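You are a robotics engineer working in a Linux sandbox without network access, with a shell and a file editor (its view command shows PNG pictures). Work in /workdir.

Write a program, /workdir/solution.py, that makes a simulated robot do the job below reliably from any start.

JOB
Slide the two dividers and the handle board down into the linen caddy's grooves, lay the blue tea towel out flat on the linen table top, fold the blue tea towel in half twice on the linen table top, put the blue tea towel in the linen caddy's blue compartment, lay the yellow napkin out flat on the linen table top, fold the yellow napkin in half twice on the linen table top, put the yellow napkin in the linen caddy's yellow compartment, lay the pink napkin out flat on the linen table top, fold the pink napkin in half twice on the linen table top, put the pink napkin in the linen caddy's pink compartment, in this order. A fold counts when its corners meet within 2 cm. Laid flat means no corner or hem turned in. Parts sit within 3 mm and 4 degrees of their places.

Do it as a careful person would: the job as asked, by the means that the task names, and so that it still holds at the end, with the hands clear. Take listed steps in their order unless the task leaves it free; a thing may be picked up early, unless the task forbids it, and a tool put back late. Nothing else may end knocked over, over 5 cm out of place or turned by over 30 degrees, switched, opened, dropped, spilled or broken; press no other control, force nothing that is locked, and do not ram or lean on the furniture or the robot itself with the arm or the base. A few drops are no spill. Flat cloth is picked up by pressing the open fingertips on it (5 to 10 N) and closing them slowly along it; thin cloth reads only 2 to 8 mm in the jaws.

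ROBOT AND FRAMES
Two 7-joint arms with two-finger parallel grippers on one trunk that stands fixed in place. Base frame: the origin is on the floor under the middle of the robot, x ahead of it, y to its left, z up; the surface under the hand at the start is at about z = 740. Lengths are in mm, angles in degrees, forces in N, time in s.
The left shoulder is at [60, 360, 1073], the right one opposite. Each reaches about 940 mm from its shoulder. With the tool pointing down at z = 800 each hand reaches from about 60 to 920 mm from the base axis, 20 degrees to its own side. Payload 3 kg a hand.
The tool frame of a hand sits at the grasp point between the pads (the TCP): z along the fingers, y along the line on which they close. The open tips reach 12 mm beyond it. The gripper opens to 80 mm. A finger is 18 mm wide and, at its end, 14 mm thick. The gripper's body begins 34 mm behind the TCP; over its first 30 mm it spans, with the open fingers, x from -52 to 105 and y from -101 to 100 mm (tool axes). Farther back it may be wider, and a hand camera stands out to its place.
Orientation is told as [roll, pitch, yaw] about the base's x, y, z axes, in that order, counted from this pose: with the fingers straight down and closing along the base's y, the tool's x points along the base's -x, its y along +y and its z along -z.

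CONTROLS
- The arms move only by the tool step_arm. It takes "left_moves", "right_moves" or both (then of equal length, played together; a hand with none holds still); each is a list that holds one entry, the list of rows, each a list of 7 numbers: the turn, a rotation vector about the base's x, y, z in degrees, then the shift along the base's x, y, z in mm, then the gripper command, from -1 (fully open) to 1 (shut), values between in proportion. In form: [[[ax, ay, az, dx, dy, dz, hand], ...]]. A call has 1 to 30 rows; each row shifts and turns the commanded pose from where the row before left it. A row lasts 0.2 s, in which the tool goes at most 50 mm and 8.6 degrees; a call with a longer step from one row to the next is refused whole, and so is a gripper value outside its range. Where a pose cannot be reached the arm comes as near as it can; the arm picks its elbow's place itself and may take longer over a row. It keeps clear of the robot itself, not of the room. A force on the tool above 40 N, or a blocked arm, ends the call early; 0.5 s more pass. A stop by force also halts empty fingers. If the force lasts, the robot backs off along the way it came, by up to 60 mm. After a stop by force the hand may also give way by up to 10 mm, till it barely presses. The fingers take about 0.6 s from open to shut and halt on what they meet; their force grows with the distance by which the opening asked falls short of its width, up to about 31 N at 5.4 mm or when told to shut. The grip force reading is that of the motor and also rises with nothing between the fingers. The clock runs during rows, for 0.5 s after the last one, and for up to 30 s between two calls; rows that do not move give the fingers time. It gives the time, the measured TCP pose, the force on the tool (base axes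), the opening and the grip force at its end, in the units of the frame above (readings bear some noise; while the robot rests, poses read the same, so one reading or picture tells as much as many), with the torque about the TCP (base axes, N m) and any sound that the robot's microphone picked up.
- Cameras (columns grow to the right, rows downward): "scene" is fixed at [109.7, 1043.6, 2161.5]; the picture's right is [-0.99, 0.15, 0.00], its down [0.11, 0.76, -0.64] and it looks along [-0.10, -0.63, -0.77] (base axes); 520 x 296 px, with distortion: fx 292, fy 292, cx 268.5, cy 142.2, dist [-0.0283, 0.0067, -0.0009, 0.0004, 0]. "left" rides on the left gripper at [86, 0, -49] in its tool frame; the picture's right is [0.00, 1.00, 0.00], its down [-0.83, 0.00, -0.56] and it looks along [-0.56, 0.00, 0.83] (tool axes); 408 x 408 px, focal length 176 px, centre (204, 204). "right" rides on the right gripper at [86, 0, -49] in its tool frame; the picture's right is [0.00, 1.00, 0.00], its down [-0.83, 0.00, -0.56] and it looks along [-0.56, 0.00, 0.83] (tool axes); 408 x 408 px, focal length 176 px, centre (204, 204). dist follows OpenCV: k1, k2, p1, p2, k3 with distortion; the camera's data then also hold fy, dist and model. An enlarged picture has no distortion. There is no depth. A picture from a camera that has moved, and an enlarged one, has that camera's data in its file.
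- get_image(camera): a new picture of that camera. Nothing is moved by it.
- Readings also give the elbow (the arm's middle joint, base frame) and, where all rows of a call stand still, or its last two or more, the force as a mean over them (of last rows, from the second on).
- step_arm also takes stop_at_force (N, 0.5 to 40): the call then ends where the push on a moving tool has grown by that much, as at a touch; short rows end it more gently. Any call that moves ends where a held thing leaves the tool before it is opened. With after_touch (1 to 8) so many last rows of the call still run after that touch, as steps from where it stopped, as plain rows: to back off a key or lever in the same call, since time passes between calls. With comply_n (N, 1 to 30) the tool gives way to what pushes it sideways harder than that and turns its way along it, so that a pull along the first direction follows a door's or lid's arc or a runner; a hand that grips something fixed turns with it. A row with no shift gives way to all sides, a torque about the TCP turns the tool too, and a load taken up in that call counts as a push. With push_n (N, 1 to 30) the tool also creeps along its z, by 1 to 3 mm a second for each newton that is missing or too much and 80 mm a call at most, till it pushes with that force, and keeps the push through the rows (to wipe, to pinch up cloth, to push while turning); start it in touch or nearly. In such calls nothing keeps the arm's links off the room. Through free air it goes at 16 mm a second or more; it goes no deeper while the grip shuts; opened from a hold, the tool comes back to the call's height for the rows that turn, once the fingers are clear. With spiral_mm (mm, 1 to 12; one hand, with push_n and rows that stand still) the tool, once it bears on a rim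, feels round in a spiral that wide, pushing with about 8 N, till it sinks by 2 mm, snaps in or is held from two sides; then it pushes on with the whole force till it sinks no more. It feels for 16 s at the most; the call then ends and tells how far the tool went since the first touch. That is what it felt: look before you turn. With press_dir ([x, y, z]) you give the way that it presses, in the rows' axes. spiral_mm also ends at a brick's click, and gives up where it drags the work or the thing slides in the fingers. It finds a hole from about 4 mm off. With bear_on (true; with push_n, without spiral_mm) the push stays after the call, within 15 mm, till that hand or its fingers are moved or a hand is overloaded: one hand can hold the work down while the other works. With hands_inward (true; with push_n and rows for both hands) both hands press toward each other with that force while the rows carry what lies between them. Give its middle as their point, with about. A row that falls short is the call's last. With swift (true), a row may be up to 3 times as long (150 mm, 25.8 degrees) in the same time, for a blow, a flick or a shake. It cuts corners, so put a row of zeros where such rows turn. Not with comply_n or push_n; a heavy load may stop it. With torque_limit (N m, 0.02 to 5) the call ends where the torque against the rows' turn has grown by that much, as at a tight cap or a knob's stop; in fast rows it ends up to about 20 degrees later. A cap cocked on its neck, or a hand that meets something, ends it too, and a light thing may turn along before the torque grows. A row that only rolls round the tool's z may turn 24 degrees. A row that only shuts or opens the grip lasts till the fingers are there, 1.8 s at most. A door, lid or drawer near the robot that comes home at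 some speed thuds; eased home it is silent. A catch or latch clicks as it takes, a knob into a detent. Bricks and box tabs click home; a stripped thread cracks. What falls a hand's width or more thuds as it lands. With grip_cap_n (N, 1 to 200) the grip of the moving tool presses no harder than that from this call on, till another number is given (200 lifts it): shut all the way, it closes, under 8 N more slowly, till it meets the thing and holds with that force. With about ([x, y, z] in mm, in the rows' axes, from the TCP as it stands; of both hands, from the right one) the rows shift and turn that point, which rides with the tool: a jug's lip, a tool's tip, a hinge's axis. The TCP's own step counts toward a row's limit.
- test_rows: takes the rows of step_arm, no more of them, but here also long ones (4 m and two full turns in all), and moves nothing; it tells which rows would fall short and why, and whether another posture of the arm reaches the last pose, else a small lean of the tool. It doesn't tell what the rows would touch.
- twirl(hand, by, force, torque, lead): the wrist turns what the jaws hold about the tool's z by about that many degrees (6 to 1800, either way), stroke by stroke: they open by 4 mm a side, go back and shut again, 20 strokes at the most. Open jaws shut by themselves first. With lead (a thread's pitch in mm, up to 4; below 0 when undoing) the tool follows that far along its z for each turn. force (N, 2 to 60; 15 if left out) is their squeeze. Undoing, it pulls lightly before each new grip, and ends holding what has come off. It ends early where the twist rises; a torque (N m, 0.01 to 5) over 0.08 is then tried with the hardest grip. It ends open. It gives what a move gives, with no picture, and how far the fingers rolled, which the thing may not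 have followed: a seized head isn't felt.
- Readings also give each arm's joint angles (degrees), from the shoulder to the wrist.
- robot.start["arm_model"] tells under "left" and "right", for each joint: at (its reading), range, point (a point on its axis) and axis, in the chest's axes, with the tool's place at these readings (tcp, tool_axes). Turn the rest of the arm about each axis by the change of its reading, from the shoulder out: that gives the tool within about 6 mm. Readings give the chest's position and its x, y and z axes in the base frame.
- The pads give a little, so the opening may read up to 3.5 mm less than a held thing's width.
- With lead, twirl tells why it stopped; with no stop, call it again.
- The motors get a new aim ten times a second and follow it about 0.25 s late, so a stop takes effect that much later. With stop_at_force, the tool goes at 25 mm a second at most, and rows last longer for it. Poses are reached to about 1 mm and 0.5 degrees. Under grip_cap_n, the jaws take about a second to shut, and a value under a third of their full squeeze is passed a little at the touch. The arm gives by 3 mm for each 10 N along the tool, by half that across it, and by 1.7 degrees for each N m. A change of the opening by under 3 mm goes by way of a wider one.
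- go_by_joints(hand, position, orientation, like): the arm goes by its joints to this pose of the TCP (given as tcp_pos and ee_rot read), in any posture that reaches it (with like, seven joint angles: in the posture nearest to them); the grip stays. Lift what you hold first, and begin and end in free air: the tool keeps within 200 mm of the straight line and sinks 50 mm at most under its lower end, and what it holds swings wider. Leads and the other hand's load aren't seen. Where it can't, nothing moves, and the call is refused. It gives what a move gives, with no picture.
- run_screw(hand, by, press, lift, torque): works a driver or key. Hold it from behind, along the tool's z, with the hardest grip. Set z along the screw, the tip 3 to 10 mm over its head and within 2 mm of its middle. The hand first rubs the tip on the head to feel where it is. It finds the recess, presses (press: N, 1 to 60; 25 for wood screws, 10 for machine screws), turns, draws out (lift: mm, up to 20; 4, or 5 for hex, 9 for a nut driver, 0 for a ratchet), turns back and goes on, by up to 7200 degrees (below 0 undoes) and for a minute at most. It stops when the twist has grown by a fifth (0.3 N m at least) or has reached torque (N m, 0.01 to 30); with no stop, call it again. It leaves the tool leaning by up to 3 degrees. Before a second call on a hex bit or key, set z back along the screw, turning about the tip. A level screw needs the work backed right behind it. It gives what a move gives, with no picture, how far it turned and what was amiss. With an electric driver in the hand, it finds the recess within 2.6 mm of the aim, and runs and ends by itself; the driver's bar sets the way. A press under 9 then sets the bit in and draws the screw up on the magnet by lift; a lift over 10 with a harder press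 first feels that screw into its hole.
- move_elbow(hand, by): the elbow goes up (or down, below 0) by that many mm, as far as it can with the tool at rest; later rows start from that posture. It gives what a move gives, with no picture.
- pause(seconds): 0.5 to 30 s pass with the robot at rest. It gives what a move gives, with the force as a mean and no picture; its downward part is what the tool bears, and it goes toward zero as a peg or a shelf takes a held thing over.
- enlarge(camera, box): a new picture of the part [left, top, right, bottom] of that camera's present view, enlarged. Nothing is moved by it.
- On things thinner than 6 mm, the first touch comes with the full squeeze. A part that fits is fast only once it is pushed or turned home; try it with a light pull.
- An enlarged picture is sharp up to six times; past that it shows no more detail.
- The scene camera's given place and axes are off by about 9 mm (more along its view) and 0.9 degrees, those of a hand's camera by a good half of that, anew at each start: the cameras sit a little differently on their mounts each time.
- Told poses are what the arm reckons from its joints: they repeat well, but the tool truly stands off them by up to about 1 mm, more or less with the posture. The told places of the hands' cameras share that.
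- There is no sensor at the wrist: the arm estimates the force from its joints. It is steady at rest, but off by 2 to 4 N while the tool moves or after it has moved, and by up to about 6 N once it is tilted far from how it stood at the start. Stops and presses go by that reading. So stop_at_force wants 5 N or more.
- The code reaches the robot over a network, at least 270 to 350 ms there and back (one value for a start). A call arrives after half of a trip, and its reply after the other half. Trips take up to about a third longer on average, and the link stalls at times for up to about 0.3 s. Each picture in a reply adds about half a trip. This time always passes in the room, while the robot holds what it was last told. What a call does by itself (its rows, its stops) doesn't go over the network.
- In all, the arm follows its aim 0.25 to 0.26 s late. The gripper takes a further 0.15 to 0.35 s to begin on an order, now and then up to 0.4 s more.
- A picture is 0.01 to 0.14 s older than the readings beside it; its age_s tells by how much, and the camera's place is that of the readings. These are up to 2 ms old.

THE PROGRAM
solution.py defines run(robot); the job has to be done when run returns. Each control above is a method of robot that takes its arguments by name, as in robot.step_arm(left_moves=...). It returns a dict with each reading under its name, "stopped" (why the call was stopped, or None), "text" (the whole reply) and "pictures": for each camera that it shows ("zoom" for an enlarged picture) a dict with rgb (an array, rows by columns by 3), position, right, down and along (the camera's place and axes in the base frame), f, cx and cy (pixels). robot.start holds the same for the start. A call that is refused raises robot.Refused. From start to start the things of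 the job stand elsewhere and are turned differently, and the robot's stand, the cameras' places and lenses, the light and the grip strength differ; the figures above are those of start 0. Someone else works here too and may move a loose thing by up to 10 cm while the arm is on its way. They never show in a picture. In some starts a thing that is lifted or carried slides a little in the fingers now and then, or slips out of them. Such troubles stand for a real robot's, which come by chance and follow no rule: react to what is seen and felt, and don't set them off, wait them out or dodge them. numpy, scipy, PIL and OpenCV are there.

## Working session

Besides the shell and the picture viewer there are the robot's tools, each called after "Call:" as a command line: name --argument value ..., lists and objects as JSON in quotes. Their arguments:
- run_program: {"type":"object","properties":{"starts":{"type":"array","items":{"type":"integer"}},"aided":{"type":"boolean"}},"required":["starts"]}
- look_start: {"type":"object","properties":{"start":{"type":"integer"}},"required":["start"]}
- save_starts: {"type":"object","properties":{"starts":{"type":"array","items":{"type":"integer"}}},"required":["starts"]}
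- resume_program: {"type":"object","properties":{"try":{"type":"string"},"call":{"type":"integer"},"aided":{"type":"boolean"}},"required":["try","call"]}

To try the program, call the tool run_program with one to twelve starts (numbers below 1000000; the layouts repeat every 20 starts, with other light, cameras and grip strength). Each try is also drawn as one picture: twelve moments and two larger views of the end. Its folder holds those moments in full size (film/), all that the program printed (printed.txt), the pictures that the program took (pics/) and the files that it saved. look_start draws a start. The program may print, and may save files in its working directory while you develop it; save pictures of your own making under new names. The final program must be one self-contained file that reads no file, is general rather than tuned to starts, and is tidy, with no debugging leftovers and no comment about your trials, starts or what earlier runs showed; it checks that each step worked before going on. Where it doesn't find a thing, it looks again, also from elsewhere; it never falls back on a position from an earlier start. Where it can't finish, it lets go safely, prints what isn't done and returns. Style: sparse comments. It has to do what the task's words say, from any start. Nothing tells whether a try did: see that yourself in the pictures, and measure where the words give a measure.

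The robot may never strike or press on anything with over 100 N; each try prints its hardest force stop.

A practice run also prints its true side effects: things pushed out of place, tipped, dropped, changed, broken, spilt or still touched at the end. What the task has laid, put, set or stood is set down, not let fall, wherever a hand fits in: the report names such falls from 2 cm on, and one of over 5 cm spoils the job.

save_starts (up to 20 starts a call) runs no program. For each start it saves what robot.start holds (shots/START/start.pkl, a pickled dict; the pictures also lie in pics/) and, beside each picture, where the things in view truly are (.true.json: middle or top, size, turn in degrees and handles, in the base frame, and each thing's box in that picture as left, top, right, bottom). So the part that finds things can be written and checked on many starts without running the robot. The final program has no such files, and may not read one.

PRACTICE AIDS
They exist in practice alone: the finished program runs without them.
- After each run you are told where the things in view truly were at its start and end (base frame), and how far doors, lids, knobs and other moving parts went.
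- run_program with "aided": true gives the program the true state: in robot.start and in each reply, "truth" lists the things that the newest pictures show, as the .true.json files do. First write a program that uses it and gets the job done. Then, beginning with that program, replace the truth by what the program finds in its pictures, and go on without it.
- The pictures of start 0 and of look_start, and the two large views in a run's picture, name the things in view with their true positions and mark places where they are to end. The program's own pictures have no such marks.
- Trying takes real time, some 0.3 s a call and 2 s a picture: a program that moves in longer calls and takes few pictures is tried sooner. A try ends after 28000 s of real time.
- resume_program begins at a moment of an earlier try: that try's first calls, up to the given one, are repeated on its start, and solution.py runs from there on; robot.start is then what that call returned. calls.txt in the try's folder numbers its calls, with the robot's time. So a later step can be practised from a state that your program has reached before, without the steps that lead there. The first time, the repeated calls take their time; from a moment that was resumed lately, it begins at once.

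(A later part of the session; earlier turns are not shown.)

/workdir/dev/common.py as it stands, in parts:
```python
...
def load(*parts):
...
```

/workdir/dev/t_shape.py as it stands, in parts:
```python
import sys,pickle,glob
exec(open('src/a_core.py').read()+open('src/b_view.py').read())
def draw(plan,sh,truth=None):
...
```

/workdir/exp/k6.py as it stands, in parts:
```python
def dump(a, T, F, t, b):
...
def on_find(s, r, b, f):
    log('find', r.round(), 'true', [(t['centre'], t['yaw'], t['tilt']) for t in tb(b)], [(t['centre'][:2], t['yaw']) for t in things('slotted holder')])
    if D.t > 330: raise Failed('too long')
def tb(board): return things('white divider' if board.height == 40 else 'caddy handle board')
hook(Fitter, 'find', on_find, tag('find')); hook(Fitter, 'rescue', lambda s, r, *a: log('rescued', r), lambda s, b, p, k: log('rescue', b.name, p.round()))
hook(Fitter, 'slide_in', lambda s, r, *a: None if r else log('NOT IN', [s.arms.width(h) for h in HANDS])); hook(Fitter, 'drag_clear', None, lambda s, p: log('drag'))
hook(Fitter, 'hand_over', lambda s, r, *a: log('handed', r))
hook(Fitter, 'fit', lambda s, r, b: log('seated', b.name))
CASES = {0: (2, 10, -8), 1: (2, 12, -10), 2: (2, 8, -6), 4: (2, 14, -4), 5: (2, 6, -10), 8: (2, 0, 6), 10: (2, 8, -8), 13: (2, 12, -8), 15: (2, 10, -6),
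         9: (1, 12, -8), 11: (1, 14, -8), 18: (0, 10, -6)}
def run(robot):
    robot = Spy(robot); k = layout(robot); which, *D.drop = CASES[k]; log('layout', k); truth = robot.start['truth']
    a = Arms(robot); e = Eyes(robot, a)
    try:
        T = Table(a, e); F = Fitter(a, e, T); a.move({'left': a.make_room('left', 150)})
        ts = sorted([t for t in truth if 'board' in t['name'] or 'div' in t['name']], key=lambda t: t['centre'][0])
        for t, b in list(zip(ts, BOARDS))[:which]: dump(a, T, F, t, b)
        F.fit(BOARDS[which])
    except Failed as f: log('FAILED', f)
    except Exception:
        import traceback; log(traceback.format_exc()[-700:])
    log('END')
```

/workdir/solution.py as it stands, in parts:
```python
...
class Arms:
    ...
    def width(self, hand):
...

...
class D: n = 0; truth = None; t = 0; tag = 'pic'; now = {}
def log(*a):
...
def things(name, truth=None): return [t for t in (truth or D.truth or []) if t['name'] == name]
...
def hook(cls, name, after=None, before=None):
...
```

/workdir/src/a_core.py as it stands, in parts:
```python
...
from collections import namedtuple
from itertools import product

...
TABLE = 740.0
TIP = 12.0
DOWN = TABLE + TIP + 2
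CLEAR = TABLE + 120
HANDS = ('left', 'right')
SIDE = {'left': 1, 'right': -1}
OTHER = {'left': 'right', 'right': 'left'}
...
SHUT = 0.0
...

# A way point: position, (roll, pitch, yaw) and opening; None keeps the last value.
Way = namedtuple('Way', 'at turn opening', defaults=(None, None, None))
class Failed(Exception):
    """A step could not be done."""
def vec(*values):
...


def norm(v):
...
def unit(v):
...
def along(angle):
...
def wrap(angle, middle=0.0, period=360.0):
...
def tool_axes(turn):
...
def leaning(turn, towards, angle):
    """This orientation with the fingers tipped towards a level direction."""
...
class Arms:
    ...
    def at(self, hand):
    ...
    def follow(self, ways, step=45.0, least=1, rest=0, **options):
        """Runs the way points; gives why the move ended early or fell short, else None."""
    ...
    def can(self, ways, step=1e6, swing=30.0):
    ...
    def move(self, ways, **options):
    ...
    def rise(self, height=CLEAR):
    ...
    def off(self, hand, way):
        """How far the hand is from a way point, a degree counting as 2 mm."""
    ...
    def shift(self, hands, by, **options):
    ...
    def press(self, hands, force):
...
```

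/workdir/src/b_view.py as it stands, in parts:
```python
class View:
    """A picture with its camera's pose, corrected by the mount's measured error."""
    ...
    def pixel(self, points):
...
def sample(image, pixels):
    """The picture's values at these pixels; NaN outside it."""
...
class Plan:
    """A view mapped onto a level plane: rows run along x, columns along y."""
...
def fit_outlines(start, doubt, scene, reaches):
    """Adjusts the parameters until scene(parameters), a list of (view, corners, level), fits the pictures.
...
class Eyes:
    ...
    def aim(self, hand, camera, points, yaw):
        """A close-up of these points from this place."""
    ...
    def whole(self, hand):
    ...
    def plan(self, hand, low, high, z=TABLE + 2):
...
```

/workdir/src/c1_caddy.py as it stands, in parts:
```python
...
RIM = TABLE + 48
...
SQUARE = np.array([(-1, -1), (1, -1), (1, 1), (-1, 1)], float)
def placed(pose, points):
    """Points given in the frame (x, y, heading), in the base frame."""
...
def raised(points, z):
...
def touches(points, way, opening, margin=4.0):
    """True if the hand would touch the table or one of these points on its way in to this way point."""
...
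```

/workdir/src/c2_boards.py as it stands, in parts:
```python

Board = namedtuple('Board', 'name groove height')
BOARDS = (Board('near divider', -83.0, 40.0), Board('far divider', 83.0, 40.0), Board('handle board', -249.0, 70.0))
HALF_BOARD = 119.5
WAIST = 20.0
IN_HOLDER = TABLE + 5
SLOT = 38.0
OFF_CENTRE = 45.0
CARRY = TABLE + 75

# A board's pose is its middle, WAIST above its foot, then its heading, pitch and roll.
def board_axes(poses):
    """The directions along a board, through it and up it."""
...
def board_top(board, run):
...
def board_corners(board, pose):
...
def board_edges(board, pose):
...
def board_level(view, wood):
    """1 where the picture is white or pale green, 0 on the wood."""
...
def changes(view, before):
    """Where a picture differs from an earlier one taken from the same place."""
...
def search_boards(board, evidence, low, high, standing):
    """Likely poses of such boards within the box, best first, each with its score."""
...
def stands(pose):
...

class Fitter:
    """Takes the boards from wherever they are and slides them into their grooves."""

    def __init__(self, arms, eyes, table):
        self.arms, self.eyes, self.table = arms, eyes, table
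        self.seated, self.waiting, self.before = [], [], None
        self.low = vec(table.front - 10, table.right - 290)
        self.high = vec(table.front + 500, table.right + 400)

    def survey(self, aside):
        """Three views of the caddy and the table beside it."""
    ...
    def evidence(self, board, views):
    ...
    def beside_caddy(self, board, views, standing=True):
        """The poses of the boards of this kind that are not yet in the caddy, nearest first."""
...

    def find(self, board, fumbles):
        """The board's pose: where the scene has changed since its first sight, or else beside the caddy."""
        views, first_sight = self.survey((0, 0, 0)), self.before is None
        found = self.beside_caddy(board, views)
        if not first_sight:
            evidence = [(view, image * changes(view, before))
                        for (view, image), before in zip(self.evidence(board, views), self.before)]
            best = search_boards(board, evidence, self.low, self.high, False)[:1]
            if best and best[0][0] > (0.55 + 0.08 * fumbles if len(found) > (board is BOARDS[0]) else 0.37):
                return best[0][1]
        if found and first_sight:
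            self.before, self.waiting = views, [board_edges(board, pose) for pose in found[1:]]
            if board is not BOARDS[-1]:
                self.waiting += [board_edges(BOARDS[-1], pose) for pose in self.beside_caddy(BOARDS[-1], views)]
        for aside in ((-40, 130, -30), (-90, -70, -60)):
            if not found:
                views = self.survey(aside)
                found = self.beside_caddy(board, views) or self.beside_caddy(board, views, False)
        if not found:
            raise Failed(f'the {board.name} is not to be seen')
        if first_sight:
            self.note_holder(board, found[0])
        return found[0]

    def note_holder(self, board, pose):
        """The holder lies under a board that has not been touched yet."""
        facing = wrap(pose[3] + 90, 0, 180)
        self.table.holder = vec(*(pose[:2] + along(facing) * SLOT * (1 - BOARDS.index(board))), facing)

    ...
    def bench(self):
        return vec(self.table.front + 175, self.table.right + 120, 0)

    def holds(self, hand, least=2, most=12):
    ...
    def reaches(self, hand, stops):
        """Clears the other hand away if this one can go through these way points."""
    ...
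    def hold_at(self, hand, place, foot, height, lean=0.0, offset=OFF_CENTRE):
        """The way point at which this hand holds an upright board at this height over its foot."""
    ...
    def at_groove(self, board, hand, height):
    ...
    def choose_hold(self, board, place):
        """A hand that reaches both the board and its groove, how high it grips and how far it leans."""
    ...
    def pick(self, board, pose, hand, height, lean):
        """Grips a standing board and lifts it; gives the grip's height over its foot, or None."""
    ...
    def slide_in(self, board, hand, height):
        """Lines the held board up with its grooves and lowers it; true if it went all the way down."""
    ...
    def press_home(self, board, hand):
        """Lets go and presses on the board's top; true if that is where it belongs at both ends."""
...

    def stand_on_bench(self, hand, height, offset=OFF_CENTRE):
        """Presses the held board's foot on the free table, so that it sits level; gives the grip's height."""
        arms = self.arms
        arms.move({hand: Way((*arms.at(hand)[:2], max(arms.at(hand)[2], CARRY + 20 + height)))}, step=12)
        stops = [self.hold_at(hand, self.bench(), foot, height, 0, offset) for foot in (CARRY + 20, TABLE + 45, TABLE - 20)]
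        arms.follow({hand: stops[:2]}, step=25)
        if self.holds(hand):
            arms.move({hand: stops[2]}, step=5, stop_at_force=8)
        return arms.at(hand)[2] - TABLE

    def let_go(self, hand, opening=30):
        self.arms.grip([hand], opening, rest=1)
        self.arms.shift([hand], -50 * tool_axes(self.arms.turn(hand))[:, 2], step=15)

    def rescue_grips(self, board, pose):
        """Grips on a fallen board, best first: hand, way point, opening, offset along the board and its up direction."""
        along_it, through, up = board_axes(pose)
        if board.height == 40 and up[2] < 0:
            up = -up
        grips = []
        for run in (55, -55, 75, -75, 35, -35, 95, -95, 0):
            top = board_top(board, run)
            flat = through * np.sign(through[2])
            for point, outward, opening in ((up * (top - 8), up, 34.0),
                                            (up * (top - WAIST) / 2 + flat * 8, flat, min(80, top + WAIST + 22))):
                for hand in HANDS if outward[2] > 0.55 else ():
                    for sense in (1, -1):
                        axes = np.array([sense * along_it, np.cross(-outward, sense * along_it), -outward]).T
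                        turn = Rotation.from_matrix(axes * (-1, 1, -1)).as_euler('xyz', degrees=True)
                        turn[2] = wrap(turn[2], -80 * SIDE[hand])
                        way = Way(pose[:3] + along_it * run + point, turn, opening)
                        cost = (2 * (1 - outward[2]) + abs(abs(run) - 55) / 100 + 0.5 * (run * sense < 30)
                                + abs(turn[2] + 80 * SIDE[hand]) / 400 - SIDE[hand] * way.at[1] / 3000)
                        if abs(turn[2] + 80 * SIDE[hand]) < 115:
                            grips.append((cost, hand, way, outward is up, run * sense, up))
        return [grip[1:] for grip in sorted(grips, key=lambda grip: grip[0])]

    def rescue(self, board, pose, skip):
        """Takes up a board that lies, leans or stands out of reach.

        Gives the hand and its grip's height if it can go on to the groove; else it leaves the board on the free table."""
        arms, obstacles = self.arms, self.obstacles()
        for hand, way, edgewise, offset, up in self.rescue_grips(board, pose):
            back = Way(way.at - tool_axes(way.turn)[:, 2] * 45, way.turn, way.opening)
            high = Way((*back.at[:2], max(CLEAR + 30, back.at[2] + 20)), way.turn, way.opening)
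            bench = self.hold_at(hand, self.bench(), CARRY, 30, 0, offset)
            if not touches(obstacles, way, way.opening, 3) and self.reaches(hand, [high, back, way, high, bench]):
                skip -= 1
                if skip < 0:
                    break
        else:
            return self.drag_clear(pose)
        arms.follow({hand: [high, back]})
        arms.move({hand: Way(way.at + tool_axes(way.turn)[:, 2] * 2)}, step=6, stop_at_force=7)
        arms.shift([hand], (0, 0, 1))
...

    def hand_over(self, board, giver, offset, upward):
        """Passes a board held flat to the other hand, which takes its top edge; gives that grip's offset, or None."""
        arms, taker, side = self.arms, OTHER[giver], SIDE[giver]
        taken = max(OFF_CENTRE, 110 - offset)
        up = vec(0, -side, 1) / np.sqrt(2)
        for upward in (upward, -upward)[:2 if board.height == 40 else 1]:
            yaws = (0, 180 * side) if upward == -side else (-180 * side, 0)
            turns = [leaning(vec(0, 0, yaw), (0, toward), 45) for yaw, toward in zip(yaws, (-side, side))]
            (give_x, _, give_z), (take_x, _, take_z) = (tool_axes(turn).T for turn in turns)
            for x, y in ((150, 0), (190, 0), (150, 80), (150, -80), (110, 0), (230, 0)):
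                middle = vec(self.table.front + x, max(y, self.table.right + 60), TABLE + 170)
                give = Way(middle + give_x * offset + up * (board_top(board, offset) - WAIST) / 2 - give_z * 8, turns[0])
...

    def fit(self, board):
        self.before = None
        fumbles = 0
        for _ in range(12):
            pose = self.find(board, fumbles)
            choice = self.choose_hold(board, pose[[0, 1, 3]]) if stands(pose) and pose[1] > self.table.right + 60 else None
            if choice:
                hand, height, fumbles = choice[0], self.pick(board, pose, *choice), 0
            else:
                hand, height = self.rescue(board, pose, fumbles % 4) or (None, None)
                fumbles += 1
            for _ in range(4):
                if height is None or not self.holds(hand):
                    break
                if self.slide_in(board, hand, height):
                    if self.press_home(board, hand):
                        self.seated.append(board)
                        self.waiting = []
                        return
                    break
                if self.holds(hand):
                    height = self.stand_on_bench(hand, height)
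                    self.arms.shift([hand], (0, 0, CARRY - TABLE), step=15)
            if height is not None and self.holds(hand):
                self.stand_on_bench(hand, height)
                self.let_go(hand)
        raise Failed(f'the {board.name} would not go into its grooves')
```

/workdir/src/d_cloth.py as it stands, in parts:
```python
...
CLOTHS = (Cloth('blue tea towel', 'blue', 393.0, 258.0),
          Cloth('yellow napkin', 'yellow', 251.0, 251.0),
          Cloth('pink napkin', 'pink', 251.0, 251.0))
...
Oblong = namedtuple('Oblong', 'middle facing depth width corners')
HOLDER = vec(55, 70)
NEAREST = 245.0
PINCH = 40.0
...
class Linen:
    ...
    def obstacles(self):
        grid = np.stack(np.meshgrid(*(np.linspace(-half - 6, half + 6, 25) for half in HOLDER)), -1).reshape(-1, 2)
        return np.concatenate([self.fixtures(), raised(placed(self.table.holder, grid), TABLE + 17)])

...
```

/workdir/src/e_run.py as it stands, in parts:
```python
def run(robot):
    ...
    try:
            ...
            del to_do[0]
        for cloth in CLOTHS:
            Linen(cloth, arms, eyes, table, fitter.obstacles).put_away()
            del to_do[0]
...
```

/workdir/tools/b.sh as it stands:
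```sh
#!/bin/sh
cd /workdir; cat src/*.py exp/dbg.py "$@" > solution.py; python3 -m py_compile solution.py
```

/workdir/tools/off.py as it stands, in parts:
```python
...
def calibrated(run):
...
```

```bash
cd /workdir
cat > /tmp/a.py <<'E'
exec(open('/workdir/tools/off.py').read())
import re,ast
from multiprocessing import Pool
def cases(s):
    run=f'069_start{s}'; T,e=calibrated(run); F=Fitter(e.arms,e,T)
    files=sorted(glob.glob(f'/workdir/runs/{run}/p*_find.pkl')); P=[pickle.load(open(f,'rb')) for f in files]
    trip=[i for i in range(len(P)-2) if all(P[i+k]['position'][2]>1100 and P[i+k]['f']>176.5 for k in range(3))]
    out=[];last=-9
    for i in trip:
        if i>=last+3: out.append(P[i:i+3]); last=i
    return T,e,F,out
def work(s):
    T,e,F,trips=cases(s); b=BOARDS[{249:1,251:1,258:0}.get(s,2)]; name='white divider' if b.height==40 else 'caddy handle board'
    V=lambda t:[View(p,e.mount['right']) for p in t]
    before=V(trips[0]); res=[]
    for t in trips[1:]:
        views=V(t); ev=F.evidence(b,views)
        best=search_boards(b,[(v,im*changes(v,bf)) for (v,im),bf in zip(ev,before)],F.low,F.high,False)[:1]
        if not best: continue
        st=search_boards(b,ev,(F.low[0],T.right+60),F.high,True)[:1]
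        tr=min([x for p in t for x in p['truth'] if x['name']==name][::-1],key=lambda x:norm(x['centre'][:2]-best[0][1][:2]))
        res.append(dict(s=s,b=tuple(b),views=t,mount=e.mount['right'],wood=e.wood['right'],score=best[0][0],pose=best[0][1],st=st,tr=tr,front=T.front,caddy=T.caddy,first=trips[0]))
    return res
with Pool(4) as p: R=sum(p.map(work,[240,241,242,244,245,248,250,253,249,251,258]),[])
pickle.dump(R,open('/tmp/R.pkl','wb')); print(len(R))
E
nproc; time python3 /tmp/a.py
cat > /tmp/b.py <<'E'
exec(open('/workdir/tools/off.py').read())
R=pickle.load(open('/tmp/R.pkl','rb'))
def err(b,p,tr):
    a,th,up=board_axes(p); c=p[:3]+up*(b.height/2-WAIST); tilt=np.degrees(np.arccos(up[2] if b.height>40 else abs(up[2])))
    return np.r_[c-tr['centre'],wrap(p[3]-tr['yaw'],0,180),tilt-tr['tilt']].round().astype(int)
for r in R:
    b=Board(*r['b']); views=[View(p,r['mount']) for p in r['views']]; lv=[board_level(v,r['wood']) for v in views]
    f,n=fit_outlines(r['pose'],vec(8,8,10,4,4,25),lambda p:[(v,board_corners(b,p),l) for v,l in zip(views,lv)],(10,6,4))
    print(r['s'],r['tr']['centre'],r['tr']['tilt'],'%.2f %.2f'%(r['score'],r['st'][0][0] if r['st'] else 0),err(b,r['pose'],r['tr']),err(b,f,r['tr']),n)
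E
python3 /tmp/b.py
```

```text
2
42
240 [807.0, -22.0, 780.0] 0 0.46 0.81 [ -6  -4  43 -14  39] [-13 -12  53 -14  43] 77
241 [716.0, -35.0, 780.0] 0 0.53 0.79 [-1 -1  4  1  2] [ 2 -1 -1  1  1] 135
244 [817.0, -175.0, 766.0] 46 0.65 0.48 [-2  0  3  1  3] [-1  0  4  2 -1] 102
244 [820.0, -175.0, 763.0] 52 0.69 0.57 [-4 -1  5  2 -7] [-2  0  1  1  2] 134
244 [631.0, -172.0, 743.0] 90 0.93 0.47 [ 0  0  2  1 -4] [ 0 -1  3  1 -3] 170
244 [657.0, -170.0, 743.0] 90 0.96 0.53 [ 0  1  2  1 -2] [-1  0  3  0 -2] 178
244 [503.0, -248.0, 775.0] 0 0.91 0.77 [ 1 -2  1  0  3] [ 1 -2  0  0  4] 212
245 [814.0, -3.0, 792.0] 0 0.52 0.61 [-3 -7  4  0  3] [-1 -3  1 -1  2] 194
248 [754.0, -95.0, 760.0] 90 0.87 0.40 [-1 -5  1  1  2] [-1 -2  2  0  3] 139
248 [599.0, -81.0, 760.0] 90 0.90 0.41 [-2 -1  3  0 -1] [-1  0  2 -1 -1] 119
248 [379.0, -339.0, 805.0] 11 0.50 0.00 [ 16 -29 -18  -2   2] [ 11 -35 -25  -1  10] 84
248 [490.0, -191.0, 743.0] 90 0.95 0.37 [-1  2  3 -1  0] [-2  3  3 -1  3] 219
248 [491.0, -190.0, 743.0] 90 0.95 0.38 [-2  3  4 -1  1] [-2  3  3 -1  3] 217
248 [502.0, -170.0, 743.0] 90 0.92 0.37 [ 1  3  3 -1  0] [-2  3  3 -2  1] 252
253 [739.0, 81.0, 760.0] 90 0.70 0.31 [-2 -2  3  1  8] [-2 -3  4  0  2] 151
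253 [756.0, 79.0, 760.0] 90 0.79 0.35 [-3 -4  6  0  8] [-2 -3  3  0  7] 129
253 [767.0, 79.0, 760.0] 90 0.60 0.37 [-2 -1  3  0 13] [-1 -2 -1  0  9] 115
253 [759.0, 80.0, 760.0] 90 0.76 0.34 [-2 -4  5  0 11] [-3 -3  7 -1  8] 123
253 [609.0, 70.0, 760.0] 90 0.67 0.37 [-2 -5  7 -1  2] [ 0 -2  5 -1 -4] 109
253 [377.0, -272.0, 802.0] 9 0.48 0.00 [  6  15 -26   1  27] [  9  27 -22   0  23] 133
253 [377.0, -272.0, 802.0] 9 0.46 0.10 [  9  15 -21   2  24] [  9  27 -23   0  22] 129
253 [377.0, -272.0, 802.0] 9 0.49 0.10 [  5  15 -28   1  29] [  9  27 -22   0  23] 130
249 [632.0, 30.0, 765.0] 0 0.46 0.77 [-10  -5  35   0  38] [-10  -4  32  -1  47] 131
249 [643.0, 33.0, 760.0] 90 0.85 0.42 [ -2   2   2   0 -14] [-4 -2  1  0 -3] 75
249 [475.0, 9.0, 760.0] 90 0.75 0.44 [-1  2  6  0 -2] [ 1 -1  1 -2 -2] 72
249 [481.0, 7.0, 760.0] 90 0.72 0.45 [-2  3  5 -1 -2] [ 0  3  2 -3  0] 67
249 [483.0, 9.0, 760.0] 90 0.80 0.46 [-1  3  4  0 -1] [ 1  3  2 -3 -4] 58
249 [487.0, 7.0, 760.0] 90 0.80 0.44 [-2  4  3 -1  0] [ 0 -2  1 -3 -1] 66
249 [498.0, 2.0, 760.0] 90 0.88 0.44 [-1  1  4 -1  0] [-1  1 -2 -3 -3] 61
249 [499.0, 3.0, 760.0] 90 0.86 0.46 [-1  3  3  0 -6] [-1  3  0 -3 -3] 59
249 [499.0, 2.0, 760.0] 90 0.86 0.46 [-1 -3  5  0 -7] [-1 -3  2 -3 -2] 59
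249 [499.0, 2.0, 760.0] 90 0.86 0.47 [-1  0  5 -1 -1] [-1  0 -1 -3 -2] 69
258 [709.0, 95.0, 760.0] 90 0.79 0.53 [ 4 -9 24  1 -3] [ 13  -2   9   2 -27] 91
258 [660.0, 95.0, 752.0] 68 0.78 0.77 [-4  0  1  1  5] [-4 -2  4  0  2] 123
258 [660.0, 95.0, 752.0] 68 0.77 0.78 [-4  0  2  1  0] [-4 -2  5  1  4] 122
258 [659.0, 95.0, 747.0] 86 0.83 0.76 [-4  2  3  1 -3] [-4  0  3  1  0] 125
258 [522.0, 82.0, 745.0] 92 0.95 0.77 [ -3  -2   3   1 -18] [-2 -3  3  0 -5] 81
258 [516.0, 81.0, 746.0] 90 0.93 0.76 [ -3  -3   2   1 -12] [-3 -2  2  1 -2] 88
258 [516.0, 81.0, 746.0] 90 0.94 0.77 [ -3  -2   4   1 -11] [-2 -3  3  1 -2] 82
258 [525.0, 81.0, 745.0] 90 0.94 0.79 [-4 -5  1  1 -4] [-3 -3  2  1 -3] 85
258 [542.0, 78.0, 745.0] 90 0.92 0.77 [-4 -2  2  1 -8] [-3 -2  3  1 -4] 82
258 [526.0, 79.0, 745.0] 90 0.93 0.77 [ -3  -1   3   1 -15] [-2 -3  2  0 -2] 104
real	1m8.581s
user	1m56.263s
sys	0m3.292s
```

```bash
cd /workdir; cat > /tmp/a.py <<'E'
exec(open('/workdir/tools/off.py').read())
for s in (248,253,255):
  for f in sorted(glob.glob(f'/workdir/runs/069_start{s}/p*_find.pkl')):
    p=pickle.load(open(f,'rb'))
    if p['position'][2]<1050:
        h=p['hand']; st=p['state']; print(s,f[-13:-9],round(st['time_s']),h,st[h+'_tcp_pos'],st[h+'_ee_rot'],st[h+'_gripper_width'],[(t['centre'],t['yaw'],t['tilt']) for t in p['truth'] if 'handle' in t['name']])
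E
python3 /tmp/a.py | sed 's/\.0//g'
```

```text
248 p009 67 right [788.5, -139.3, 861.8] [-0.1, -0.4, 89.6] 52.1 [([792, -97, 780], -89, 10)]
248 p016 167 right [448.2, -147.7, 886.2] [-0.3, 0.1, -0.2] 5.2 [([506, -148, 862], 180, 6)]
248 p017 172 right [374.9, -435.1, 870.7] [0.3, -0.1, 90] 5.2 [([376, -378, 846], -90, 6)]
248 p021 249 right [467.4, -149.9, 879.2] [-0.2, 0.1, -0.3] 5.2 [([496, -150, 860], 180, 5)]
248 p022 257 right [458.4, -149.1, 879.6] [0, 0.2, 0] 5.2 [([487, -149, 861], -180, 5)]
248 p023 266 right [457.6, -150, 879.6] [0, 0.2, 0] 5.2 [([487, -149, 861], -180, 5)]
248 p024 274 right [458.2, -149.4, 879.6] [-0.1, 0.2, 0] 5.2 [([487, -149, 861], -180, 5)]
253 p009 78 left [781.8, 122.1, 863.1] [0, 0.1, -90] 52 [([788, 77, 780], -90, 10)]
253 p025 265 left [448, 1.8, 883.6] [-0.1, -0.2, -0.2] 5.6 [([497, 2, 859], 0, 5)]
253 p026 270 left [374.7, -191.2, 866.1] [0.2, 0.2, -90.4] 5.6 [([374, -240, 842], -90, 4)]
255 p009 78 right [712.4, -95.8, 862.9] [-0.1, -0.1, 79.1] 52 [([726, -56, 780], -102, 10)]
255 p013 109 right [708.5, -95.5, 861.1] [0.2, -0.1, 79.6] 52 [([717, -49, 780], -101, 11)]
255 p014 117 right [715, -94, 883.9] [0.1, 0.5, 79.2] 5.6 [([723, -50, 849], -101, 1)]
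255 p015 124 right [328.5, -441, 866.5] [-0.2, -0.5, 90.1] 5.6 [([328, -396, 833], -90, 0)]
255 p016 162 right [408.5, -146.9, 884.8] [-0.3, 0.1, -0.1] 5.5 [([453, -148, 850], 180, 1)]
255 p017 169 right [325.5, -440.7, 867.8] [0.3, -0.1, 90.2] 5.5 [([325, -395, 833], -90, 0)]
255 p018 210 right [406.9, -144.5, 884.7] [0.1, 0.2, -0.1] 5.5 [([452, -145, 850], 180, 0)]
255 p019 218 right [323.8, -440.6, 867.8] [0, 0, 91.4] 5.5 [([323, -395, 833], -89, 0)]
255 p020 256 right [407.6, -145.7, 884.3] [0, 0.1, -0.1] 5.5 [([453, -146, 849], 180, 0)]
255 p021 261 right [326.7, -440.8, 867.1] [-0.2, 0, 89.9] 5.5 [([327, -395, 833], -90, 0)]
```

```bash
cd /workdir; cp src/c2_boards.py exp/old_c2_ctx12.py; python3 - <<'E'
p='src/c2_boards.py'; s=open(p).read()
def swap(a, b, new):
    global s
    i=s.index(a); j=s.index(b, i) if b else len(s)
    s=s[:i]+new+s[j:]
s=s.replace("self.seated, self.waiting, self.before = [], [], None","self.seated, self.waiting, self.before, self.home = [], [], None, None")
swap("    def find(self, board", "    def note_holder(", '''    def refined(self, board, pose, views):
        levels = [board_level(view, self.eyes.wood['right']) for view in views]
        return fit_outlines(pose, vec(8, 8, 10, 4, 4, 25),
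                            lambda p: [(view, board_corners(board, p), level) for view, level in zip(views, levels)], (10, 6, 4))[0]

    def displaced(self, board, views, least):
        """The pose of such a board where the scene has changed since its first sight, or None."""
        evidence = [(view, image * changes(view, before)) for (view, image), before in zip(self.evidence(board, views), self.before)]
        best = search_boards(board, evidence, self.low, self.high, False)[:1]
        return self.refined(board, best[0][1], views) if best and best[0][0] > least else None

    def find(self, board, misses):
        """The board's pose: where the scene has changed since its first sight, or else beside the caddy."""
        views, pose = self.survey((0, 0, 0)), None
        standing = self.beside_caddy(board, views)
        if self.before is not None:
            pose = self.displaced(board, views, 0.55 if len(standing) > (board is BOARDS[0]) else 0.37)
        if pose is None and misses % 3 == 2:
            pose = next((self.refined(board, p, views) for p in self.beside_caddy(board, views, False)), None)
        if pose is None and standing:
            pose = standing[0]
            if self.before is None:
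                self.before = views
                self.note_holder(board, pose)
        for aside in ((-40, 130, -30), (-90, -70, -60)):
            if pose is None:
                views = self.survey(aside)
                standing = self.beside_caddy(board, views)
                pose = next(iter(standing or self.beside_caddy(board, views, False)), None)
        if pose is None:
            raise Failed(f'the {board.name} is not to be seen')
        if self.table.holder is None:
            self.note_holder(board, pose)
        others = [(board, p) for p in standing if board is BOARDS[0] and abs((p - pose)[:2] @ along(p[3] + 90)) > 18]
        if board is not BOARDS[-1]:
            others += [(BOARDS[-1], p) for p in self.beside_caddy(BOARDS[-1], views)]
        self.waiting = [board_edges(*other) for other in others]
        return pose

''')
s=s.replace("return vec(self.table.front + 175, self.table.right + 120, 0)","return vec(max(self.table.front + 145, 404), self.table.right + 120, 0)")
swap("    def stand_on_bench(", "    def let_go(", '''    def take_again(self, hand, way):
        """Grips a board that did not go home where it was let go, and draws it out."""
        arms = self.arms
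        arms.move({hand: Way(way.at + (0, 0, 50), way.turn, 34)}, step=25, rest=1)
        arms.move({hand: way}, step=8, stop_at_force=7)
        arms.grip([hand], SHUT)
        if not self.holds(hand):
            self.let_go(hand)

    def reseat(self, board, hand, height, offset=OFF_CENTRE):
        """Stands the held board on the free table and slides the loosened fingers to their usual place on it."""
        arms, runs = self.arms, np.arange(30.0, 115)
        arms.move({hand: Way((*arms.at(hand)[:2], max(arms.at(hand)[2], CARRY + 20 + height)))}, step=12)
        stops = [self.hold_at(hand, self.bench(), foot, height, 0, offset) for foot in (CARRY + 20, TABLE + 45, TABLE - 25)]
        arms.follow({hand: stops[:2]}, step=25)
        if self.holds(hand):
            arms.move({hand: stops[2]}, step=5, stop_at_force=10)
        slide = np.inf
        for _ in range(4):
            if slide > 30 and self.holds(hand):
                view, outboard = self.eyes.whole(hand), tool_axes(stops[2].turn)[:, 0]
                line = view.pixel(raised(arms.at(hand) + outboard * runs[:, None], TABLE))
                beyond = sample(board_level(view, self.eyes.wood[hand]), line[None])[0] < 0.5
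                slide = runs[beyond].min(initial=runs[-1]) - HALF_BOARD + OFF_CENTRE
                usual = raised(arms.at(hand) + outboard * slide, TABLE + board.height - 10)
                arms.follow({hand: [Way(opening=12), Way(usual, stops[2].turn), Way(), Way(opening=SHUT)]}, step=10)
        return board.height - 10

''')
swap("    def rescue_grips(", "    def hand_over(", '''    def rescue_grips(self, board, pose):
        """Grips that fit on a fallen board, best first."""
        along_it, through, up = board_axes(pose)
        if board.height == 40 and up[2] < 0:
            up = -up
        flat, grips = through * np.sign(through[2]), []
        for run, sense, hand in product((55, -55, 78, -78, 100, -100, 30, -30, 0), (1, -1), HANDS):
            top = board_top(board, run)
            for point, outward, opening in ((up * (top - 8), up, 34.0), (up * (top - WAIST) / 2 + flat * 8, flat, min(80, top + WAIST + 24))):
                axes = np.array([sense * along_it, np.cross(-outward, sense * along_it), -outward]).T
                turn = Rotation.from_matrix(axes * (-1, 1, -1)).as_euler('xyz', degrees=True)
                turn[2] = wrap(turn[2], -80 * SIDE[hand])
                way, awkward = Way(pose[:3] + along_it * run + point, turn, opening), abs(turn[2] + 80 * SIDE[hand])
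                cost = 2 * (1 - outward[2]) + abs(abs(run) - 55) / 100 + 0.5 * (run * sense < 30) + awkward / 400 - SIDE[hand] * way.at[1] / 3000
                if outward[2] > 0.55 and awkward < 115:
                    grips.append((cost, Grip(hand, way, outward is up, run * sense, up)))
        obstacles = self.obstacles()
        for _, grip in sorted(grips, key=lambda item: item[0]):
            high, back = approach(grip.way, 45)
            bench = self.hold_at(grip.hand, self.bench(), CARRY, 30, 0, grip.offset)
            if not touches(obstacles, grip.way, grip.way.opening, 3) and self.reaches(grip.hand, [high, back, grip.way, high, bench]):
                yield grip

    def rescue(self, board, pose, fumbles):
        """Takes up a board that lies, leans or stands out of reach.

        Gives the hand and its grip's height if it can go on to the groove; else it leaves the board better placed."""
        arms, grips = self.arms, list(islice(self.rescue_grips(board, pose), fumbles % 4 + 1))
        if (not grips or fumbles % 3 == 2) and self.drag_clear(board, pose, fumbles // 3) or not grips:
            return None
        hand, way, edgewise, offset, up = grips[-1]
        self.reaches(hand, [way])
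        arms.follow({hand: approach(way, 45)})
        arms.move({hand: Way(way.at + tool_axes(way.turn)[:, 2] * (3 if edgewise else 8))}, step=6, stop_at_force=7)
        arms.shift([hand], (0, 0, 0.5))
        arms.grip([hand], SHUT)
        edgewise = self.holds(hand) and (edgewise or board.height == 40)
        if not edgewise and not self.holds(hand, 30, 76):
            return self.let_go(hand, way.opening)
        arms.shift([hand], (0, 0, 90), step=12)
        if not edgewise and offset >= 30:
            handed = self.hand_over(board, hand, offset, np.sign(tool_axes(way.turn)[:, 1] @ up))
            if handed:
                hand, offset, edgewise = OTHER[hand], handed, True
        if edgewise:
            height = self.reseat(board, hand, board_top(board, offset) + WAIST - 8, offset)
            return (hand, height) if self.holds(hand) and self.reaches(hand, self.at_groove(board, hand, height)) else self.let_go(hand)
        stops = [self.hold_at(hand, self.bench(), z, TIP, 0, offset) for z in (CARRY + 30, TABLE + 30, TABLE - 5)]
        arms.follow({hand: stops[:2]}, step=25)
        arms.move({hand: stops[2]}, step=5, stop_at_force=7)
        self.let_go(hand, way.opening)

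    def drag(self, spot, pull, opening=SHUT, facing=0.0, swing=0.0):
        """Presses the fingertips on this spot and draws it along the table; false if no hand can."""
        arms, obstacles = self.arms, self.obstacles()
        for lean, hand, yaw in product((0, 18, 35), ('right', 'left'), (0,) if opening else (0, -90)):
            turn = leaning(vec(0, 0, facing + yaw * SIDE[hand]), along(facing), lean)
            touch = Way(spot - TIP * tool_axes(turn)[:, 2], turn, opening)
            end = Way(touch.at + pull, turn + (0, 0, swing))
            if not any(touches(obstacles, way, opening, 2) for way in (touch, end)) and self.reaches(hand, [*approach(touch, 18), touch, end]):
                arms.follow({hand: approach(touch, 18)})
                arms.move({hand: Way(raised(touch.at, DOWN - 4))}, step=5, stop_at_force=6)
                arms.press([hand], 6)
                arms.move({hand: Way(arms.at(hand) + pull - (0, 0, 1.5), end.turn)}, step=7)
                arms.rise()
                return True
        return False

    def drag_clear(self, board, pose, skip):
        """Slides a board to where a grip fits on it: lengthwise if that will do, else towards the robot."""
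        along_it, table = board_axes(pose)[0], self.table
        if pose[1] < table.right:
            return False
        along_it = along_it * np.copysign(1, -along_it[1])
        level, middle, inland = unit(raised(along_it, 0)), pose[:3] + (0, 0, 3), raised(self.bench()[:2] + (0, 25) - pose[:2], 0)
        room = (pose[1] + HALF_BOARD * along_it[1] - table.right - 14) / max(-level[1], 0.1)
        pulls = [(middle + along_it * 102, level * np.clip(room, 0, 90)), (middle - along_it * 102, level * -80)]
        if pose[2] > TABLE + 14 or norm(pose[:2] - table.holder[:2]) < 60:
            pulls += [(middle + along_it * run, vec(-by, 0, 0)) for by in (40, 70) for run in (102, 0)]
        else:
            pulls = [(middle + along_it * run, unit(inland) * min(150, norm(inland))) for run in (0, 80, -80)] + pulls
        pulls = [(spot, pull) for spot, pull in pulls if norm(pull) > 25]
        useful = (item for item in np.roll(pulls, -skip, 0) if any(self.rescue_grips(board, pose + np.r_[item[1], 0, 0, 0])))
        self.home = table.holder if self.home is None else self.home
        return any(self.drag(*item) for item in useful) or any(self.drag(*item) for item in pulls[::-1])

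    def find_holder(self):
        """The empty holder's pose, from its pale ribs and dark slots."""
        low, high = self.home[:2] - (230, 190), self.home[:2] + (130, 190)
        corners = raised(low + (high - low) * (SQUARE + 1) / 2, HOLDER_TOP)
        view = self.eyes.aim('right', vec(min(self.home[0] - 100, 620), min(self.home[1], -60), 1130), corners, 0)
        return spot_holder(Plan(view, low, high, HOLDER_TOP, 2), self.home[2])

    def restore_holder(self):
        """Slides the holder back if it came along with a dragged board."""
        for attempt in range(4 if self.home is not None else 0):
            pose = self.table.holder = self.find_holder()
            back = self.home - pose
            if attempt == 3 or norm(back[:2]) < 22 and abs(back[2]) < 12:
                return
            self.drag(raised(pose, HOLDER_TOP), raised(back, 0), 70, pose[2], back[2])

''')
swap("    def fit(self, board", None, '''    def fit(self, board):
        arms, self.before = self.arms, None
        misses = fumbles = 0
        for _ in range(16):
            pose = self.find(board, misses)
            choice = self.choose_hold(board, pose[[0, 1, 3]]) if stands(pose) and pose[1] > self.table.right + 60 else None
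            if choice:
                hand, height = choice[0], self.pick(board, pose, *choice)
                misses += height is None
            else:
                hand, height = self.rescue(board, pose, fumbles) or (None, None)
                fumbles += 1
            for _ in range(5):
                if height is None or not self.holds(hand):
                    break
                arms.move({hand: Way(raised(arms.at(hand), CARRY + height))}, step=15) if arms.at(hand)[2] < RIM + height else None
                if self.slide_in(board, hand, height):
                    held = Way(arms.at(hand), arms.turn(hand))
                    if self.press_home(board, hand):
                        self.seated.append(board)
                        self.waiting = []
                        return
                    self.take_again(hand, held)
                if self.holds(hand):
                    height = self.reseat(board, hand, height)
            if height is not None and self.holds(hand):
                self.let_go(hand)
        raise Failed(f'the {board.name} would not go into its grooves')
''')
s=s.replace('''                arms.move({hand: Way(raised(arms.at(hand), CARRY + height))}, step=15) if arms.at(hand)[2] < RIM + height else None
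''','''                if arms.at(hand)[2] < RIM + height:
                    arms.shift([hand], (0, 0, CARRY - TABLE), step=15)
''')
s=s.replace("Board = namedtuple('Board', 'name groove height')","Board = namedtuple('Board', 'name groove height')\nGrip = namedtuple('Grip', 'hand way edgewise offset up')")
s=s.replace("SLOT = 38.0\n","SLOT = 38.0\nHOLDER = vec(55, 70)\nHOLDER_TOP = TABLE + 17\n")
s=s.replace('''class Fitter:''','''def spot_holder(plan, facing):
    """Where the plan, in cells of 2 mm, best shows the holder's ribs, facing about this way."""
    warmth = np.clip(plan.rgb[..., 0] - plan.rgb[..., 2], 0, None)
    grid = np.stack(np.meshgrid(*[np.arange(-90, 91, 2)] * 2, indexing='ij'), -1)
    found = []
    for angle in facing + np.arange(-45, 46, 3):
        over, on = grid @ along(angle), grid @ along(angle + 90)
        ribs = -np.cos(4 * np.pi * over / SLOT) * (np.abs(over) < 1.375 * SLOT) * (np.abs(on) < HOLDER[1])
        score = cv2.filter2D(warmth, -1, ribs - ribs.mean(), borderType=cv2.BORDER_REPLICATE)
        found.append((score.max(), *plan.xy[np.unravel_index(score.argmax(), score.shape)], angle))
    return vec(*max(found)[1:])


def approach(way, gap):
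    """Way points in free air above a way point, and this far short of it along the fingers."""
    near = way._replace(at=way.at - tool_axes(way.turn)[:, 2] * gap)
    return [near._replace(at=raised(near.at - tool_axes(way.turn)[:, 2] * 25, max(CLEAR + 30, near.at[2] + 30))), near]


class Fitter:''')
open(p,'w').write(s)
p='src/a_core.py'; s=open(p).read(); s=s.replace("import product","import islice, product"); open(p,'w').write(s)
p='src/d_cloth.py'; s=open(p).read(); s=s.replace("HOLDER = vec(55, 70)\n","").replace("grid), TABLE + 17)","grid), HOLDER_TOP)"); open(p,'w').write(s)
p='src/e_run.py'; s=open(p).read(); s=s.replace("        for cloth in CLOTHS:\n","        fitter.restore_holder()\n        for cloth in CLOTHS:\n"); open(p,'w').write(s)
E
cat > /tmp/b.py <<'E'
exec(open('/workdir/tools/off.py').read())
R=pickle.load(open('/tmp/R.pkl','rb'))
import time
seen=set()
for r in R[::-1]:
    if r['s'] in seen: continue
    seen.add(r['s']); v=View(r['views'][0],r['mount']); h=[t for p in r['first'] for t in p['truth'] if 'handle' in t['name']][0]
    home=vec(h['centre'][0]-38,h['centre'][1],wrap(h['yaw']+90,0,180)); t=time.time()
    print(r['s'],home,[spot_holder(Plan(View(p,r['mount']),home[:2]-(330,190),home[:2]+(130,190),HOLDER_TOP,2),home[2]) for p in r['views']],round(time.time()-t,1))
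E
python3 /tmp/b.py
```

```text
258 [730.  90.  -4.] [array([544., 268.,  -4.]), array([710.,  98.,  -4.]), array([708.,  84.,  -4.])] 0.4
249 [632.  31.   2.] [array([500.,  -3.,   5.]), array([498.,  -1.,   5.]), array([480.,  -7.,   5.])] 0.5
253 [750.  77.   0.] [array([624.,  59., -27.]), array([608.,  71., -27.]), array([606.,  69., -27.])] 0.5
248 [754. -97.   1.] [array([598., -83., -11.]), array([598., -83., -11.]), array([598., -79., -11.])] 0.4
245 [790.  -1.   8.] [array([746., -23.,   5.]), array([746., -17.,   8.]), array([746., -21.,   5.])] 0.5
244 [ 736. -177.    4.] [array([ 484., -161.,  -26.]), array([ 482., -163.,  -26.]), array([ 484., -161.,  -26.])] 0.5
241 [687. -34.  13.] [array([699., -42.,  13.]), array([699., -46.,  13.]), array([661., -54.,  13.])] 0.5
240 [776. -17.  -1.] [array([790., -21.,  -4.]), array([732., -15.,  -1.]), array([750., -19.,  -4.])] 0.4
```

```bash
cd /workdir; python3 - <<'E'
p='src/c2_boards.py'; s=open(p).read()
i=s.index("        for lean, hand, yaw in product((0, 18, 35)"); j=s.index("                arms.follow({hand: approach(touch, 18)})")
s=s[:i]+'''        for (lean, yaw), hand in product(((0, 0), (0, 90), (10, 0), (18, 180), (32, 180)), ('right', 'left')):
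            turn = leaning(vec(0, 0, facing - yaw * SIDE[hand]), along(facing), lean)
            touch = Way(spot - TIP * tool_axes(turn)[:, 2], turn, opening)
            end = Way(touch.at + pull, turn + (0, 0, swing))
            sunk = [way._replace(at=raised(way.at, DOWN + 4)) for way in (touch, end)] if opening == SHUT else [touch, end]
            if not any(touches(obstacles, way, opening, 2) for way in sunk) and self.reaches(hand, [*approach(touch, 18), touch, end]):
'''+s[j:]
open(p,'w').write(s)
p='exp/k6.py'; s=open(p).read()
s=s.replace("hook(Fitter, 'drag_clear', None, lambda s, p: log('drag'))","hook(Fitter, 'drag', lambda s, r, sp, pull, *a: log(' drag', r, sp.round(), pull.round(), [s.arms.turn(h).round() for h in HANDS if s.arms.at(h)[2] < 900]))")
s=s.replace("hook(Fitter, 'hand_over'","hook(Fitter, 'find_holder', lambda s, r: log('holder', r, 'home', s.home.round(), [(t['centre'][:2], t['yaw']) for t in things('slotted holder')])); hook(Fitter, 'take_again', lambda s, r, h, w: log('again', s.arms.width(h)))\nhook(Fitter, 'let_go', None, lambda s, h, *a: log(' letgo', h, s.arms.width(h), s.arms.at(h).round(), s.arms.turn(h).round())); hook(Fitter, 'reseat', lambda s, r, b, h, *a: log(' reseat', s.arms.width(h), s.arms.at(h).round()))\nhook(Fitter, 'hand_over'")
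s=s.replace("if D.t > 330","if D.t > 300")
s=s.replace("        F.fit(BOARDS[which])\n","        F.fit(BOARDS[which])\n        if which == 2: F.restore_holder()\n")
s=s.replace("CASES = {0: (2, 10, -8), 1: (2, 12, -10), 2: (2, 8, -6), 4: (2, 14, -4), 5: (2, 6, -10), 8: (2, 0, 6), 10: (2, 8, -8), 13: (2, 12, -8), 15: (2, 10, -6),\n         9: (1, 12, -8), 11: (1, 14, -8), 18: (0, 10, -6)}",
"CASES = {0: (0, 8, -4), 1: (1, 9, 5), 2: (0, -9, 5), 4: (2, 14, -4), 5: (2, 14, -2), 8: (2, 0, 6), 10: (2, 14, -4), 13: (2, 12, -8), 15: (2, 16, -3),\n         9: (1, 12, -8), 11: (1, 14, -8), 18: (0, 10, -6)}")
open(p,'w').write(s)
E
tools/b.sh exp/k6.py; python3 -m pyflakes solution.py 2>/dev/null | head
```

```text
(no output)
```

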